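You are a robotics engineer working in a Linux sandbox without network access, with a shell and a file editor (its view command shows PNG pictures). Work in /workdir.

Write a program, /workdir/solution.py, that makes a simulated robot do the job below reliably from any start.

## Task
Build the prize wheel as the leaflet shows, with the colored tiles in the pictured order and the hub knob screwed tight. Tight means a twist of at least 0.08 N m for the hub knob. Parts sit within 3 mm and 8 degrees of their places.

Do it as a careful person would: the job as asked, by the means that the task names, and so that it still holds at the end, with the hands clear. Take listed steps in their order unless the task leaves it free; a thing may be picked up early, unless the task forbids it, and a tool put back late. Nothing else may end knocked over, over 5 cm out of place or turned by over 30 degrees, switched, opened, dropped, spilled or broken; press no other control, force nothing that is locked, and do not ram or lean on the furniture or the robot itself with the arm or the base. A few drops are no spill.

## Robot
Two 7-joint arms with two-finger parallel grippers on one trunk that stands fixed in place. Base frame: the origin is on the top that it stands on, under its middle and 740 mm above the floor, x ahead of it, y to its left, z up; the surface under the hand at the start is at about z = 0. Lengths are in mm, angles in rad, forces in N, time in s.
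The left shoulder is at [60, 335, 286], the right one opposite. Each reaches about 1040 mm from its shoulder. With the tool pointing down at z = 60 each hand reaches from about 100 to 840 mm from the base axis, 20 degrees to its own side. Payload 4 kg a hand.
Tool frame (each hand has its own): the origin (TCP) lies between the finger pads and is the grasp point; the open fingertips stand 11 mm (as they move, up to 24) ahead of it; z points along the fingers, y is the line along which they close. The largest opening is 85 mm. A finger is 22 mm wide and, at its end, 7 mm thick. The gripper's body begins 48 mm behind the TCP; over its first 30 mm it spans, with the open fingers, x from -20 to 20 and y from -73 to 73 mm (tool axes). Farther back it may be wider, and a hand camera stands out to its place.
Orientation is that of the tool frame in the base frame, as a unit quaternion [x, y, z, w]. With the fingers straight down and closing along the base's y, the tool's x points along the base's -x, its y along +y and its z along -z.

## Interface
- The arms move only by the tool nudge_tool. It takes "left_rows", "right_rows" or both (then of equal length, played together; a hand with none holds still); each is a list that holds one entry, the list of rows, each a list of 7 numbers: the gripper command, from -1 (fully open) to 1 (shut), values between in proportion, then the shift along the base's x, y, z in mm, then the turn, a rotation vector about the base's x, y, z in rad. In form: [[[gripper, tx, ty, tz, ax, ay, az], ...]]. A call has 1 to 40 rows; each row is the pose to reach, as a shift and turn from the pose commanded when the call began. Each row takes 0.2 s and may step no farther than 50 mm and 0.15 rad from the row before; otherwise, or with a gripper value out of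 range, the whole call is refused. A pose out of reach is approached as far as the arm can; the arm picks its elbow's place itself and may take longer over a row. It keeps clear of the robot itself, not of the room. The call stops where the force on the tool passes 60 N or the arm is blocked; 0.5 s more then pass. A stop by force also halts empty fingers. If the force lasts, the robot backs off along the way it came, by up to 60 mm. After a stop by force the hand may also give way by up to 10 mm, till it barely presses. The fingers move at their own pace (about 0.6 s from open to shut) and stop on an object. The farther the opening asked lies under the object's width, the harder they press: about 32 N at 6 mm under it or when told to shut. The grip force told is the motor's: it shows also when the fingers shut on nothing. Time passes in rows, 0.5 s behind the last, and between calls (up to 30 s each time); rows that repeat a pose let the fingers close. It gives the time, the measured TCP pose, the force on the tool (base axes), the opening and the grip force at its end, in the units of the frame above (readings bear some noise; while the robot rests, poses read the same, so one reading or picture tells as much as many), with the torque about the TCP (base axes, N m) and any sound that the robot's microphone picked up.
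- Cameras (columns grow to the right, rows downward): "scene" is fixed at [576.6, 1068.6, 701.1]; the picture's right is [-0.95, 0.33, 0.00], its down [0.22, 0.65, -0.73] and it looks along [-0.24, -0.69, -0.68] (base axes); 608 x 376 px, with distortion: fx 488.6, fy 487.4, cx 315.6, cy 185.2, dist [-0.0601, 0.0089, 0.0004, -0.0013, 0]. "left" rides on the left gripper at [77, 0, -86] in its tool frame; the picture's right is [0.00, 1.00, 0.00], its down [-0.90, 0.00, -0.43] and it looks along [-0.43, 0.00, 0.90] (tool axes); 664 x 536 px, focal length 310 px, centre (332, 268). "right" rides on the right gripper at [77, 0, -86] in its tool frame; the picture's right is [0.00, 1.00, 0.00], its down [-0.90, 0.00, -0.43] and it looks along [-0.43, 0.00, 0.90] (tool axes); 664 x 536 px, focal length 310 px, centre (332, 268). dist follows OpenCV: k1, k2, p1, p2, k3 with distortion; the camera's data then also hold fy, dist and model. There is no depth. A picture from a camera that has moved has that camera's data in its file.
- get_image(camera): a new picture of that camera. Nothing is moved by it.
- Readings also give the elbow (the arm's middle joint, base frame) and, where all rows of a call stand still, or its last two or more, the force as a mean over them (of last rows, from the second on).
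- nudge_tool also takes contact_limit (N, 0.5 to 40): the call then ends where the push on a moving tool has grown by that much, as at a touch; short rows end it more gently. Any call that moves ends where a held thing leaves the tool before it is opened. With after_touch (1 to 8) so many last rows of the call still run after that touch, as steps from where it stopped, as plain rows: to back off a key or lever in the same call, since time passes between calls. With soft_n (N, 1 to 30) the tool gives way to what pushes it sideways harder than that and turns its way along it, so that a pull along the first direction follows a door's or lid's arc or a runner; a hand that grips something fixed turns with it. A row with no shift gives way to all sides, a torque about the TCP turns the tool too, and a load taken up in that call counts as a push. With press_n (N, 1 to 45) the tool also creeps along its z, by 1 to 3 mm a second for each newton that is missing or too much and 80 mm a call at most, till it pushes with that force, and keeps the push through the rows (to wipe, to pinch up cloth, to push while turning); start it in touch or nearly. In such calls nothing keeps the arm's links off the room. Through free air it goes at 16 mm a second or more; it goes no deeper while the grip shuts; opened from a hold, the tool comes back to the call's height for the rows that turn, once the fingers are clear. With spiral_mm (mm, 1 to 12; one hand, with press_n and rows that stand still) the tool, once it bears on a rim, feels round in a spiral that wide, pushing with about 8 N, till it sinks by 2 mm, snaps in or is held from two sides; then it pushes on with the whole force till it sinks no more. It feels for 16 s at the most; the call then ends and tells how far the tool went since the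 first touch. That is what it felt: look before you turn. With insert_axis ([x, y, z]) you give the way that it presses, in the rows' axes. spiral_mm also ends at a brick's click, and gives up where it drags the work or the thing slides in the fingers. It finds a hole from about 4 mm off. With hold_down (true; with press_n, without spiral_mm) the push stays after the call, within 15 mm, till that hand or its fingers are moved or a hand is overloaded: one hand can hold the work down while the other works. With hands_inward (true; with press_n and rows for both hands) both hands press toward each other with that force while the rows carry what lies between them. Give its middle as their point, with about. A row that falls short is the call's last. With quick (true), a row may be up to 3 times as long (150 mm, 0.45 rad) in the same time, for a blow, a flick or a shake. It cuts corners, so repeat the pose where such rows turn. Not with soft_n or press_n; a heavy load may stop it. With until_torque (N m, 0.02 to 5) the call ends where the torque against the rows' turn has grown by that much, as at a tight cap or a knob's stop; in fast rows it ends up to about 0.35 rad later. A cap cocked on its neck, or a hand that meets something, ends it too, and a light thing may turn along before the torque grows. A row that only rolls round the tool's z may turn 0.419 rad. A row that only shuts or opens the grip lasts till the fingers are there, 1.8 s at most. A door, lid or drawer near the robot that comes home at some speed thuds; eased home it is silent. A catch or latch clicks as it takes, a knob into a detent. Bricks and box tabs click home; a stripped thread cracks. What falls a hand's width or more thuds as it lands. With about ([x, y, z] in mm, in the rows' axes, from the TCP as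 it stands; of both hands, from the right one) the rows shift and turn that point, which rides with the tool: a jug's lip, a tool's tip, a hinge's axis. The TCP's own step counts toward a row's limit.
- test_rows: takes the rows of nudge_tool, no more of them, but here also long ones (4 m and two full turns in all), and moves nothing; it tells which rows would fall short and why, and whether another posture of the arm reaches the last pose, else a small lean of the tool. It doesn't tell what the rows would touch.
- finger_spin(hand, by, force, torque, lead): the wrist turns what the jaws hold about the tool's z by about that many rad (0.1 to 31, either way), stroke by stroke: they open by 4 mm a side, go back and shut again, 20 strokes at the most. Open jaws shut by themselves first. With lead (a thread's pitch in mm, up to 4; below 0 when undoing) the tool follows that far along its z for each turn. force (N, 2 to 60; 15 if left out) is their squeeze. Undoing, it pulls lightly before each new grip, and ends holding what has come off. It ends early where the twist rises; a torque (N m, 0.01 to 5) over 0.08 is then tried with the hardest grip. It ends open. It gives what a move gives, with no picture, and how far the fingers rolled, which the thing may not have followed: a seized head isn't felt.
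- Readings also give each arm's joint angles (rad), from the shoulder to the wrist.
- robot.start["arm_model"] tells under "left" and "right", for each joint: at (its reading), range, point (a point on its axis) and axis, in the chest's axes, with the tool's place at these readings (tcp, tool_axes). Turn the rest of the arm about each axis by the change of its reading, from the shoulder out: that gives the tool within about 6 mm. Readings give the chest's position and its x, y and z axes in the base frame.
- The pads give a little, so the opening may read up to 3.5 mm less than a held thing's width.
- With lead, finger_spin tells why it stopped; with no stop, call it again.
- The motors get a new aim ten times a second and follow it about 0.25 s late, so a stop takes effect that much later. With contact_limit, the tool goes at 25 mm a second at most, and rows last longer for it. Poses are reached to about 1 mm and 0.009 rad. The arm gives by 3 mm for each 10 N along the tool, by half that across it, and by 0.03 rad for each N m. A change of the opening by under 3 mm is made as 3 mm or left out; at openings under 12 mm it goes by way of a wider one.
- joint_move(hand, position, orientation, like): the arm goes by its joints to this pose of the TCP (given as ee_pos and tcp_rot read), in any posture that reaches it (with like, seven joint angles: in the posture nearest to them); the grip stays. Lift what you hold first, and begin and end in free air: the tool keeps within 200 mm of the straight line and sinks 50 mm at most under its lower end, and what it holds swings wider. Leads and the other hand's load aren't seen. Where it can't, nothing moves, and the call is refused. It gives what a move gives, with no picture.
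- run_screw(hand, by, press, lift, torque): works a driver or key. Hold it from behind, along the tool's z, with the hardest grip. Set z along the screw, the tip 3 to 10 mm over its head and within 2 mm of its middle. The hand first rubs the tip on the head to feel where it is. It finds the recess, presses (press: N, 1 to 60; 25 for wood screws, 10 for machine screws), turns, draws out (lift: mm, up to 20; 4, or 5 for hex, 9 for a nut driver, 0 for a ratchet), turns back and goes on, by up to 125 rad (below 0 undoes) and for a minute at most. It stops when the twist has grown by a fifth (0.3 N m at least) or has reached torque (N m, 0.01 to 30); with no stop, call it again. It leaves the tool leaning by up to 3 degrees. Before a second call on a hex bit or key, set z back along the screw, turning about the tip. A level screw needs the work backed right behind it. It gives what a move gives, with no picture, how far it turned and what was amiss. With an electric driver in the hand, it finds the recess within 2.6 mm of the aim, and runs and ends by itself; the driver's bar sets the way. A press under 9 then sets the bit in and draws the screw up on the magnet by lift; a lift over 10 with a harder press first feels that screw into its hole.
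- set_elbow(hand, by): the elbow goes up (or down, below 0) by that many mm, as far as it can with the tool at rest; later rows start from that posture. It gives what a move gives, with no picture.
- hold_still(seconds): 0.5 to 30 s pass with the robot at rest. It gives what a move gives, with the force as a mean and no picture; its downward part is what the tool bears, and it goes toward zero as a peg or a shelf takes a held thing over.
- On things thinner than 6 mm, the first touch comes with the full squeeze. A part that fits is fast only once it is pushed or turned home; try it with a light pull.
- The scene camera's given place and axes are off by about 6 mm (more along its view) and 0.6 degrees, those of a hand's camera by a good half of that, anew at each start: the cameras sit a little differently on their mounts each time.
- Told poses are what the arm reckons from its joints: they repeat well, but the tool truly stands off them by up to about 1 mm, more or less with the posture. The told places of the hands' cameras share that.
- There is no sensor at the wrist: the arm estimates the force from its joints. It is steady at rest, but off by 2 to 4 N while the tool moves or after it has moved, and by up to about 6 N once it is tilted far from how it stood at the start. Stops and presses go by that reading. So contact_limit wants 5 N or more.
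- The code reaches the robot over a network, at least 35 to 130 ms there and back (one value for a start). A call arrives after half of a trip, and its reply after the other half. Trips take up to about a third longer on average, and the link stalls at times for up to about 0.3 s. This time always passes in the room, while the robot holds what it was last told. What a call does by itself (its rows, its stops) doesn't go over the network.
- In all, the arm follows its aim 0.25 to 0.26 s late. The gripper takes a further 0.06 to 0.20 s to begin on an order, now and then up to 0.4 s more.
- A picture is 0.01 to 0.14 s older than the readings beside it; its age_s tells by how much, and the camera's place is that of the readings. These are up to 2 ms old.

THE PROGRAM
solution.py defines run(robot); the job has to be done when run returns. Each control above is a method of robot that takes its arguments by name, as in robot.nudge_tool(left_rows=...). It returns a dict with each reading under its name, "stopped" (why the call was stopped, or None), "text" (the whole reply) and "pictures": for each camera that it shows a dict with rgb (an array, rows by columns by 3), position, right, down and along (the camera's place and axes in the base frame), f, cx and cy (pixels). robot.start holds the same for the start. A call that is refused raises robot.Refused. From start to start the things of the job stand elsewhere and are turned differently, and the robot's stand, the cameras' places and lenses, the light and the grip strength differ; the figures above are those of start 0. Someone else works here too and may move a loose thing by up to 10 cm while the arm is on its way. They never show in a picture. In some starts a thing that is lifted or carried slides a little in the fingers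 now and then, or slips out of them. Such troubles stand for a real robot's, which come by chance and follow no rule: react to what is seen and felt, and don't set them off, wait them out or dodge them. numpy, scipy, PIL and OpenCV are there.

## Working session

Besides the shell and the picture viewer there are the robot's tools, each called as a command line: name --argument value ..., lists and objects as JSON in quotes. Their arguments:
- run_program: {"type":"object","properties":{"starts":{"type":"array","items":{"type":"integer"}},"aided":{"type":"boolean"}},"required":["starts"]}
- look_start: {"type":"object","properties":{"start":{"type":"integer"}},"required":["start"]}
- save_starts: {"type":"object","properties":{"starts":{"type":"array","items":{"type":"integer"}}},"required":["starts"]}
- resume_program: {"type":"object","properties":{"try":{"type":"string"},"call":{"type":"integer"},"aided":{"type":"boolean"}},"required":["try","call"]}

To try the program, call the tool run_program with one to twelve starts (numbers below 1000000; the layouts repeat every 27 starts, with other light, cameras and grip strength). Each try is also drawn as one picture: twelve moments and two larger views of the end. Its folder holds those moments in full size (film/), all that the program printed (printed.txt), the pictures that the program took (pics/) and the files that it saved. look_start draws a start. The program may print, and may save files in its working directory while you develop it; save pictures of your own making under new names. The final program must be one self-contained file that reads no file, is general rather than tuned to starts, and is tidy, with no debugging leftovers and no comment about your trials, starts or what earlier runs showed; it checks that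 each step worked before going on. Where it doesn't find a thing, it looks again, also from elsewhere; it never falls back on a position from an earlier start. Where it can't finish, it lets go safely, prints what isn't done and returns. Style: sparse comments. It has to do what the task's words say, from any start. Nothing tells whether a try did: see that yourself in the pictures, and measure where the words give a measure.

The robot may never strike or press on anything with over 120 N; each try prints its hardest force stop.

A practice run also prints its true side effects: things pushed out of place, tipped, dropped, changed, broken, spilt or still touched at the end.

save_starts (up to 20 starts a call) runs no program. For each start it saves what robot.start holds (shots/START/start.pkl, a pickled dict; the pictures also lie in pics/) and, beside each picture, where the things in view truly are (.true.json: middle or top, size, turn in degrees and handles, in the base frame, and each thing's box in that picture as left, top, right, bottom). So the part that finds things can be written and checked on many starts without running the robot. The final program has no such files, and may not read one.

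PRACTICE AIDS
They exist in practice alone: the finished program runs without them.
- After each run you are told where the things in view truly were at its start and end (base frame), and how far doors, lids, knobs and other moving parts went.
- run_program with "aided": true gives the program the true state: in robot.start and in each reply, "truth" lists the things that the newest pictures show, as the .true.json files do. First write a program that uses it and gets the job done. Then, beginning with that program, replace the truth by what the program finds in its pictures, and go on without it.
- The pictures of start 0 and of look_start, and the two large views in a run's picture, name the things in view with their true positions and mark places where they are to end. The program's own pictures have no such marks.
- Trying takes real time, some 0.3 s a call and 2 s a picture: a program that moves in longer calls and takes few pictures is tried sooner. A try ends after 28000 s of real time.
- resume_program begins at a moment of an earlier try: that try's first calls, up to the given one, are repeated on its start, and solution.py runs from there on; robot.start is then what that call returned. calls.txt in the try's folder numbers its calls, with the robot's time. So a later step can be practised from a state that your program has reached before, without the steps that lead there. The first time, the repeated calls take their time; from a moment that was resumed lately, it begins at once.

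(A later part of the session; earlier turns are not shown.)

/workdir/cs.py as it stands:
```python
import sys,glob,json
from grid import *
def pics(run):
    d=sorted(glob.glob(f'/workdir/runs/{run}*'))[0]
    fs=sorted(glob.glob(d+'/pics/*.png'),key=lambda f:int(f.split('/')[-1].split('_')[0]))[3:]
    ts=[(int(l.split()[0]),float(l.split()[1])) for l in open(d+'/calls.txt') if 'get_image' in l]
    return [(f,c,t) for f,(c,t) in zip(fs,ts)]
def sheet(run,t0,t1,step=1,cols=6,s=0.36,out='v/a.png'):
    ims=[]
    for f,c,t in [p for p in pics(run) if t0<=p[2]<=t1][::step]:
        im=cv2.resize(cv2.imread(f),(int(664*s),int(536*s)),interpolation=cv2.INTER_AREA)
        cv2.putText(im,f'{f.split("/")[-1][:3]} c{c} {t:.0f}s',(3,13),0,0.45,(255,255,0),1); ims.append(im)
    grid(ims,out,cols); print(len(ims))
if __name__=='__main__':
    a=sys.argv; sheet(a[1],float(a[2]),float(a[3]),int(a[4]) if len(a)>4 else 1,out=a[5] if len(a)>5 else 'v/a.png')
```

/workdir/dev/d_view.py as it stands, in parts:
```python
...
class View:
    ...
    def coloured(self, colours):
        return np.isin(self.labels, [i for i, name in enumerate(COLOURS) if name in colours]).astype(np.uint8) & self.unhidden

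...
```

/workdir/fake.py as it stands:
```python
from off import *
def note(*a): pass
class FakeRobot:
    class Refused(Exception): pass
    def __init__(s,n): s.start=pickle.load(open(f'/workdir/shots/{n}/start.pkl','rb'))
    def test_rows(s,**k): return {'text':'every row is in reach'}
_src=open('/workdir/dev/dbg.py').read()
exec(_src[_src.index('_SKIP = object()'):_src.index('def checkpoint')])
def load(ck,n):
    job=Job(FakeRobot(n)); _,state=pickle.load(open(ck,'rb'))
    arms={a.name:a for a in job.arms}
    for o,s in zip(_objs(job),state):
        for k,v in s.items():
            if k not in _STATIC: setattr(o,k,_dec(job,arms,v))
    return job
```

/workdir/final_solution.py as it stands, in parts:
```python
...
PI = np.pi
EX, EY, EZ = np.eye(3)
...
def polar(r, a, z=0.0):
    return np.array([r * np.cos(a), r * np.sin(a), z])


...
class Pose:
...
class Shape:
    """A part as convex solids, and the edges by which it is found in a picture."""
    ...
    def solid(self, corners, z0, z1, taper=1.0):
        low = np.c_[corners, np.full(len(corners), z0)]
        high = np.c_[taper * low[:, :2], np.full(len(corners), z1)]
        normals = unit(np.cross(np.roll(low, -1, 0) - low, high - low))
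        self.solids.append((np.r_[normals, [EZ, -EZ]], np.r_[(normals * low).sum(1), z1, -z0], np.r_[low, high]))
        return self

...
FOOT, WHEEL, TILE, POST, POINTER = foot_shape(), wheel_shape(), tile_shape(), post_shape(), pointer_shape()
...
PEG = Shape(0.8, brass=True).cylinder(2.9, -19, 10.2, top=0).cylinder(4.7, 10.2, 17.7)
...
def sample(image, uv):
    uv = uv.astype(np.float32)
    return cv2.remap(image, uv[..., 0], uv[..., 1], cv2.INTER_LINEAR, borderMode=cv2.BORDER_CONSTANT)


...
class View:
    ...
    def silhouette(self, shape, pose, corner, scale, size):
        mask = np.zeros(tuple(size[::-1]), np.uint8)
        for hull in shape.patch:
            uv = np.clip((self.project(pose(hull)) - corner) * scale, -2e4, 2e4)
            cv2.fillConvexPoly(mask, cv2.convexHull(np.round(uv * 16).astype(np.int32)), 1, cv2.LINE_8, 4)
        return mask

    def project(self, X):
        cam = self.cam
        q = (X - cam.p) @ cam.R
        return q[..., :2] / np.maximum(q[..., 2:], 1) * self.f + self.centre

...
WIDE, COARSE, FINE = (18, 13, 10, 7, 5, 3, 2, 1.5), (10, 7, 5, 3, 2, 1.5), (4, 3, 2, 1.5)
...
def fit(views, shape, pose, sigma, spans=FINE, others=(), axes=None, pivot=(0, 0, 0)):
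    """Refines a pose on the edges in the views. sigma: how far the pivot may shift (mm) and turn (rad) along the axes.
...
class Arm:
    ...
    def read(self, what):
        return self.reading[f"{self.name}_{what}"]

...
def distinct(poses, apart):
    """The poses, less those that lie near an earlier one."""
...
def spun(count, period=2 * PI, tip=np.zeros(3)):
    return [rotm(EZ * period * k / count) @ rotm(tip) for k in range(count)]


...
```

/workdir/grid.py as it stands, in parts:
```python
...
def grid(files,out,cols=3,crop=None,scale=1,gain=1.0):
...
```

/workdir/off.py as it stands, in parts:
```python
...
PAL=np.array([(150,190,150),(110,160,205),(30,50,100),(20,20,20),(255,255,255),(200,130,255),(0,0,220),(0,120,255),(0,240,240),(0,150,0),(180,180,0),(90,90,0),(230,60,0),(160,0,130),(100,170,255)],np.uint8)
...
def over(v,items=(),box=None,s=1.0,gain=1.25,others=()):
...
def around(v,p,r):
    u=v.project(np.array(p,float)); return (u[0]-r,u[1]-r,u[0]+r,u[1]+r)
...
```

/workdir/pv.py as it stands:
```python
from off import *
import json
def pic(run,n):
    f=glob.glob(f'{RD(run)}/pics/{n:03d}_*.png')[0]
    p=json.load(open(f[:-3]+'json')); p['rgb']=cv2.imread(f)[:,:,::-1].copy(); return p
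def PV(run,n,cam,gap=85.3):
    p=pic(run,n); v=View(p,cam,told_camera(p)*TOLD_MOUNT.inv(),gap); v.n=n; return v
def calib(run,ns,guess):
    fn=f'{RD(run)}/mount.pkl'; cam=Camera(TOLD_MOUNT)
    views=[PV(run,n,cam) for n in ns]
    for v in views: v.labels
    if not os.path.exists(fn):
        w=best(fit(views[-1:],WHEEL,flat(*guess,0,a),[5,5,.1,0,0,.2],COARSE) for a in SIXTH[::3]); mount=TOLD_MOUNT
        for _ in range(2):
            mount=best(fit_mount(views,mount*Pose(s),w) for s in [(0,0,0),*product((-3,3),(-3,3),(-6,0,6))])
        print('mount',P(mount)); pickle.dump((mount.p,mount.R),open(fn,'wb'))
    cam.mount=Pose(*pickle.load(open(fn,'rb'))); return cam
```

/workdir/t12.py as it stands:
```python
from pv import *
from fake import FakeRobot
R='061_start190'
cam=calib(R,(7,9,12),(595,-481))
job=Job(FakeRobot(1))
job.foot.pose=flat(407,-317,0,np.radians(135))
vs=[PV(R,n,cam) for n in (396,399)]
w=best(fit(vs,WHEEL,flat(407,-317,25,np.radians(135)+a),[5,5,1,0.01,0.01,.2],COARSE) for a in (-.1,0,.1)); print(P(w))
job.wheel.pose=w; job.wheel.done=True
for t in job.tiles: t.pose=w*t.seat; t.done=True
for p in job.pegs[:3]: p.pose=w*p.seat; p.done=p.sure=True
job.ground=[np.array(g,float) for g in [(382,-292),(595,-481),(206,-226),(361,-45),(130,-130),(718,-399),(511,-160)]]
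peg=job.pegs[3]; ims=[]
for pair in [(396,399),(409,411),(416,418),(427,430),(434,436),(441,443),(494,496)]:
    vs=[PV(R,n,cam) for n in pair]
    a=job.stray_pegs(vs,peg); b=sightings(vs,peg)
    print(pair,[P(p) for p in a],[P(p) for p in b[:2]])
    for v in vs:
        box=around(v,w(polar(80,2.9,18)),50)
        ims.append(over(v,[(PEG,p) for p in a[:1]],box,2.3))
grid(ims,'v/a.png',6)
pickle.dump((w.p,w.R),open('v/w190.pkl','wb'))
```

View /workdir/v/a.png

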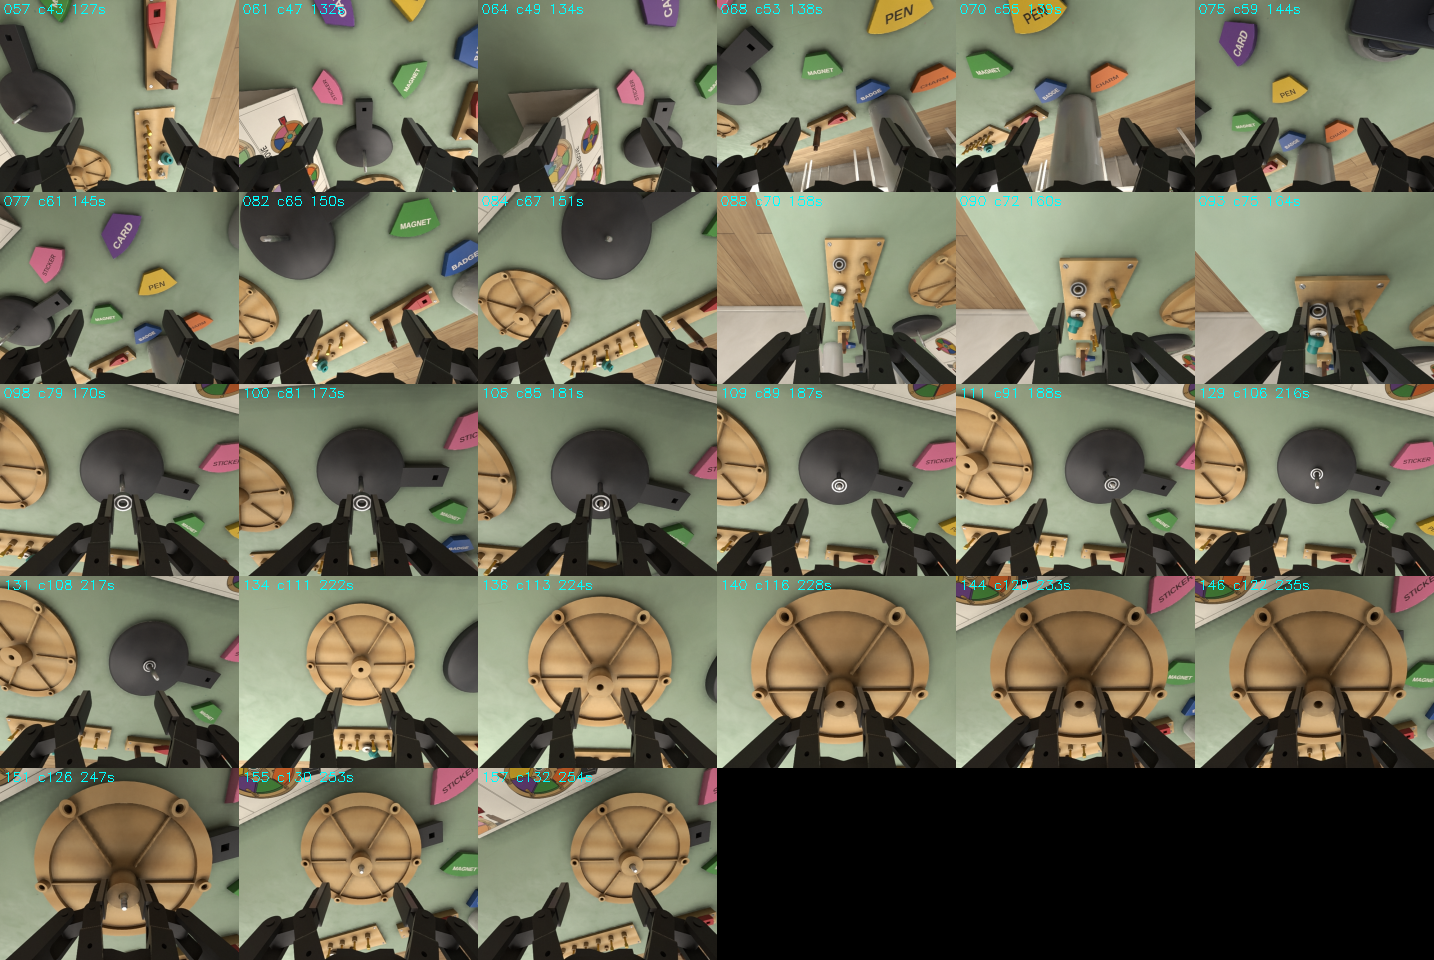

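```bash
cd /workdir && sed -i "s/print('mount',P(mount))/print('mount',mount.p,mount.support)/" pv.py && python3 t12.py
```

```text
mount [ 75.76   0.8  -81.96] 0.9186652620670367
[ 406.4  -316.45   24.84] yaw 137.3 tilt 0.3 sup 0.75/1361
(396, 399) [] ['[ 552.74 -246.11    4.07] yaw -112.7 tilt 86.5 sup 0.16/197 iou 0.47']
(409, 411) [] ['[ 445.89 -528.63   50.69] yaw 65.5 tilt 47.2 sup 0.50/216 iou 0.43']
(416, 418) [] ['[ 434.   -427.69  122.07] yaw 49.3 tilt 131.7 sup 0.60/141 iou 0.66', '[ 443.07 -525.79   53.46] yaw 65.5 tilt 48.2 sup 0.50/209 iou 0.47']
(427, 430) ['[ 595.47 -322.12   10.02] yaw 134.9 tilt 91.4 sup 0.58/270', '[ 428.82 -299.25   45.41] yaw -44.3 tilt 96.2 sup 0.54/237', '[ 433.29 -300.95   44.29] yaw -44.3 tilt 89.2 sup 0.51/267'] ['[ 609.19 -284.78    4.02] yaw -130.5 tilt 48.8 sup 0.59/186 iou 0.60', '[ 429.32 -293.68   39.93] yaw -46.6 tilt 86.5 sup 0.50/280 iou 0.62']
(434, 436) [] ['[ 295.75 -501.07   33.1 ] yaw -15.4 tilt 86.5 sup 0.43/193 iou 0.54', '[ 405.44 -326.28   26.06] yaw -32.7 tilt 40.7 sup 0.35/188 iou 0.57']
(441, 443) [] ['[ 406.47 -321.82   21.39] yaw -32.7 tilt 40.7 sup 0.31/207 iou 0.59']
(494, 496) [] []
```

View /workdir/v/a.png

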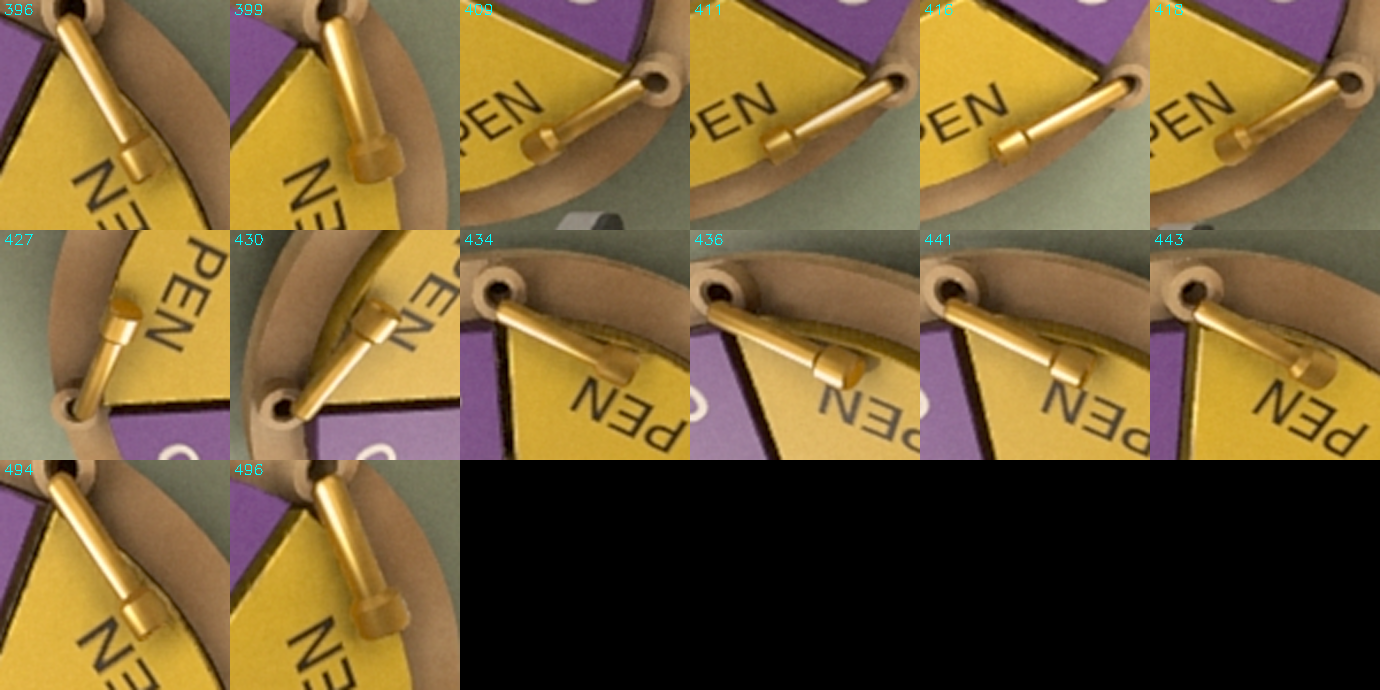

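```bash
cd /workdir && cat > t13.py <<'E'
from pv import *
R='061_start190'
cam=calib(R,(7,9,12),(595,-481))
w=Pose(*pickle.load(open('v/w190.pkl','rb')))
ims=[]
for n in (396,399,409,416,427,430,436,443):
    v=PV(R,n,cam)
    b=[int(x) for x in around(v,w(polar(70,2.75,18)),80)]; b=[max(x,0) for x in b]
    log=np.log(cv2.GaussianBlur(v.rgb.astype(np.float32),(0,0),0.8)+4); t=log[...,0]-log[...,1]
    t8=np.uint8(np.clip(t*200+60,0,255))
    d=t8.astype(int)-cv2.medianBlur(t8,41)
    c=lambda im: cv2.resize(im[b[1]:b[3],b[0]:b[2]],(170,170),interpolation=cv2.INTER_NEAREST)
    ims.append(np.vstack([c(v.rgb[...,::-1]),c(PAL[v.labels]),c(cv2.cvtColor(np.uint8(np.clip(128+d*4,0,255)),cv2.COLOR_GRAY2BGR)),c(cv2.cvtColor(np.uint8((d>10)*v.coloured(['yellow','orange'])*255),cv2.COLOR_GRAY2BGR))]))
grid(ims,'v/a.png',8)
E
python3 t13.py; sed -n '/^def specks/,/^def distinct/p' dev/f_find.py dev/d_view.py | head -5; grep -n "def specks\|def route\|def confirm\|def turn_wheel\|def recognise" dev/*.py
```

```text
def specks(view, colour):
    """Where a colour shows, apart from its broad patches."""
    mask = view.coloured([colour])
    closed = cv2.morphologyEx(view.coloured([colour, f"pale {colour}"]), cv2.MORPH_CLOSE, np.ones((7, 7)))
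    return mask > cv2.dilate(cv2.erode(closed, np.ones((19, 19))), np.ones((35, 35)))
dev/e_arm.py:175:    def route(self, goal, height):
dev/f_find.py:133:def specks(view, colour):
dev/g_job.py:250:    def recognise(self, part, views):
dev/g_job.py:276:    def confirm(self, part, views):
dev/g_job.py:803:    def turn_wheel(self):
```

View /workdir/v/a.png

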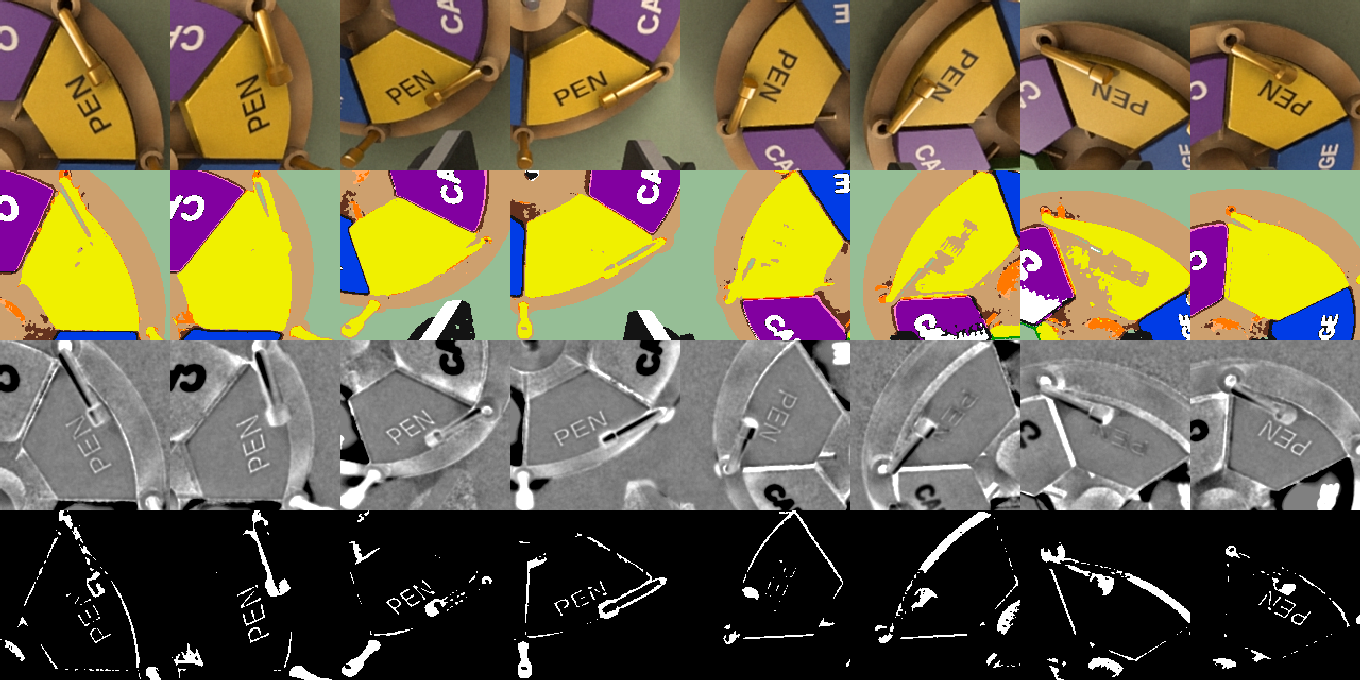

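```bash
cd /workdir && cat > t14.py <<'E'
exec(open('t12.py').read().split("peg=job.pegs[3]")[0])
import time
peg=job.pegs[3]; ims=[]
tile=job.tiles[2].pose
def glints(views, tile):
    middles = tile(np.mgrid[-24:25:2, -38:39:2, 10.3:11].reshape(3, -1).T)
    probe = np.array([(x, y, 0) for y in range(-4, 5) for x in range(-12, 13, 3)])
    shades=[]
    for view in views:
        edges = view.silhouette(TILE, tile, np.zeros(2), 1, view.size)
        top = view.silhouette(Shape().solid(TILE.solids[0][2][:11,:2],6.4,6.5), tile, np.zeros(2), 1, view.size)
        shades.append(np.where(cv2.erode(top,np.ones((5,5)))&view.unhidden, view.lab[...,0], np.nan).astype(np.float32))
    lines=[]
    for R in spun(24, PI):
        rises = [np.diff(sample(s, view.project(middles[:, None] + probe @ R.T)).reshape(-1, 9, 9), axis=1) for s,view in zip(shades,views)]
        scores = np.mean([np.abs(np.median(np.nan_to_num(rise), 2)).sum(1) for rise in rises], 0)
        lines += [(score, Pose(p, R)) for score, p in zip(scores[scores>3], middles[scores>3])]
    return sorted(lines,key=lambda l:-l[0])
others=job.others(peg,w.p,300)
for pair in [(378,380),(396,399),(409,411),(416,418),(427,430),(434,436),(441,443),(494,496)]:
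    vs=[PV(R,n,cam,70 if n<390 else 85.3) for n in pair]
    t=time.time(); L=glints(vs,tile); sc={id(l):s for s,l in L}
    print(pair,time.time()-t); res=[]
    for line in distinct([l for _,l in L],10)[:4]:
        starts=[line*Pose((x,0,0),Q) for x in (-8,-4,0,4,8) for Q in spun(2,tip=EY*1.51)]
        fits=[fit(vs,PEG,s,[4,4,.5,.03,.03,.1],FINE,others) for s in starts]
        fits.sort(key=lambda p:-p.support)
        print('   %.1f'%sc[id(line)],line.p,P(fits[0]),'|',[round(f.support,2) for f in fits[1:4]]); res.append(fits[0])
    for v in vs:
        box=around(v,w(polar(80,2.9,18)),50)
        ims.append(over(v,[(PEG,p) for p in res[:1]],box,2.3))
grid(ims,'v/a.png',6)
E
python3 t14.py
```

```text
[ 406.4  -316.45   24.84] yaw 137.3 tilt 0.3 sup 0.75/1361
(378, 380) 0.22294878959655762
   47.0 [ 423.27 -377.75   46.52] [ 423.26 -378.47   46.08] yaw 13.3 tilt 86.5 sup 0.37/281 | [0.34, 0.3, 0.3]
   23.0 [ 426.24 -387.29   46.5 ] [ 434.29 -385.34   46.6 ] yaw -163.6 tilt 85.9 sup 0.22/296 | [0.2, 0.18, 0.18]
   22.7 [ 436.51 -379.91   46.56] [ 433.26 -380.15   46.48] yaw 21.2 tilt 86.5 sup 0.29/298 | [0.24, 0.22, 0.22]
   18.9 [ 433.55 -370.36   46.57] [ 429.18 -371.16   47.1 ] yaw 15.7 tilt 87.6 sup 0.21/288 | [0.2, 0.2, 0.2]
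(396, 399) 0.2271437644958496
   41.8 [ 424.59 -375.24   46.53] [ 429.71 -375.26   44.5 ] yaw 17.1 tilt 84.7 sup 0.40/243 | [0.36, 0.32, 0.31]
   35.2 [ 449.16 -380.17   46.6 ] [ 453.32 -379.38   46.81] yaw -161.7 tilt 85.7 sup 0.49/296 | [0.44, 0.42, 0.41]
   33.1 [ 439.61 -383.14   46.56] [ 444.15 -382.14   47.41] yaw -170.7 tilt 87.1 sup 0.37/291 | [0.35, 0.34, 0.31]
   19.8 [ 433.55 -370.36   46.57] [ 426.3  -372.46   46.41] yaw 10.2 tilt 86.3 sup 0.23/286 | [0.22, 0.2, 0.19]
(409, 411) 0.22402596473693848
   41.4 [ 424.59 -375.24   46.53] [ 423.04 -376.84   46.34] yaw 15.1 tilt 86.3 sup 0.47/280 | [0.44, 0.44, 0.4]
   22.6 [ 441.52 -382.54   46.56] [ 445.75 -381.42   46.02] yaw -158.6 tilt 86.4 sup 0.46/283 | [0.46, 0.44, 0.38]
   19.7 [ 433.55 -370.36   46.57] [ 440.61 -368.02   46.09] yaw -163.8 tilt 87.1 sup 0.25/291 | [0.25, 0.2, 0.19]
   18.8 [ 415.17 -371.89   46.51] [ 420.56 -371.49   46.5 ] yaw -163.3 tilt 86.4 sup 0.26/290 | [0.26, 0.24, 0.24]
(416, 418) 0.22564053535461426
   40.2 [ 426.5  -374.65   46.54] [ 423.01 -376.89   46.16] yaw 15.9 tilt 86.2 sup 0.46/291 | [0.38, 0.38, 0.36]
   22.7 [ 436.51 -379.91   46.56] [ 445.57 -377.98   46.13] yaw 22.2 tilt 85.4 sup 0.37/292 | [0.35, 0.31, 0.31]
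   22.6 [ 417.55 -379.53   46.49] [ 423.03 -377.02   46.38] yaw 16.5 tilt 86.0 sup 0.45/302 | [0.43, 0.4, 0.4]
   18.6 [ 448.57 -378.26   46.6 ] [ 452.83 -376.97   47.27] yaw 22.9 tilt 86.4 sup 0.49/295 | [0.49, 0.48, 0.47]
(427, 430) 0.23330402374267578
   47.3 [ 437.7  -383.73   46.55] [ 442.49 -383.54   45.95] yaw -174.6 tilt 86.5 sup 0.37/288 | [0.37, 0.36, 0.34]
   44.9 [ 449.76 -382.08   46.59] [ 456.96 -381.88   46.21] yaw 5.1 tilt 85.4 sup 0.44/285 | [0.42, 0.39, 0.36]
   39.9 [ 425.78 -379.06   46.52] [ 421.7  -380.05   45.67] yaw 15.0 tilt 86.0 sup 0.42/283 | [0.39, 0.38, 0.36]
   27.7 [ 415.64 -380.12   46.48] [ 411.57 -381.46   46.16] yaw 12.8 tilt 88.0 sup 0.35/298 | [0.34, 0.33, 0.33]
(434, 436) 0.23511075973510742
   43.0 [ 449.76 -382.08   46.59] [ 453.64 -381.76   47.08] yaw -170.3 tilt 86.7 sup 0.35/298 | [0.34, 0.34, 0.34]
   33.0 [ 421.96 -380.25   46.5 ] [ 428.5  -377.04   45.96] yaw 17.3 tilt 85.8 sup 0.38/278 | [0.36, 0.36, 0.35]
   32.8 [ 437.7  -383.73   46.55] [ 429.88 -382.71   46.1 ] yaw -2.8 tilt 85.9 sup 0.41/288 | [0.36, 0.36, 0.36]
   28.5 [ 458.71 -377.2    46.64] [ 458.77 -377.61   45.97] yaw 16.0 tilt 85.4 sup 0.41/281 | [0.4, 0.4, 0.39]
(441, 443) 0.24981951713562012
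   40.7 [ 425.18 -377.15   46.52] [ 429.   -376.34   45.6 ] yaw 16.1 tilt 83.5 sup 0.36/274 | [0.36, 0.33, 0.33]
   40.6 [ 449.76 -382.08   46.59] [ 454.19 -381.34   46.59] yaw 15.7 tilt 87.6 sup 0.45/303 | [0.4, 0.39, 0.36]
   35.0 [ 439.02 -381.23   46.56] [ 434.85 -380.97   46.44] yaw -177.3 tilt 86.7 sup 0.44/290 | [0.41, 0.41, 0.4]
   22.8 [ 416.23 -382.03   46.48] [ 420.17 -378.59   46.26] yaw -139.8 tilt 86.8 sup 0.23/281 | [0.2, 0.2, 0.19]
(494, 496) 0.2750885486602783
   45.2 [ 424.59 -375.24   46.53] [ 431.28 -374.94   44.47] yaw 15.3 tilt 86.5 sup 0.37/255 | [0.32, 0.32, 0.3]
   35.9 [ 449.16 -380.17   46.6 ] [ 453.48 -379.48   46.85] yaw -161.7 tilt 85.7 sup 0.48/294 | [0.41, 0.39, 0.37]
   32.2 [ 437.7  -383.73   46.55] [ 446.22 -382.65   46.79] yaw -172.9 tilt 85.4 sup 0.37/296 | [0.31, 0.3, 0.29]
   25.2 [ 434.73 -374.18   46.57] [ 438.07 -376.94   46.88] yaw -36.5 tilt 86.8 sup 0.27/286 | [0.26, 0.25, 0.23]
```

View /workdir/v/a.png

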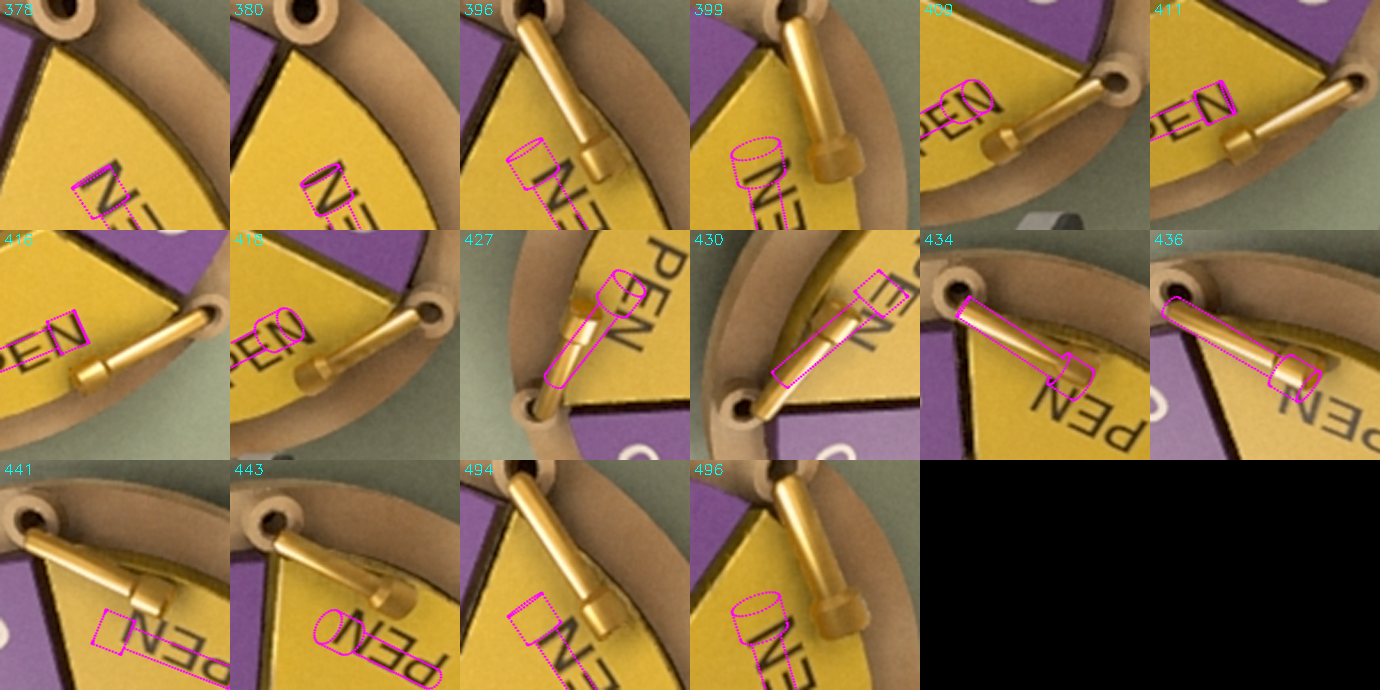

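```bash
cd /workdir && python3 cs.py 061_start190 636 860 1 v/a.png
```

```text
53
```

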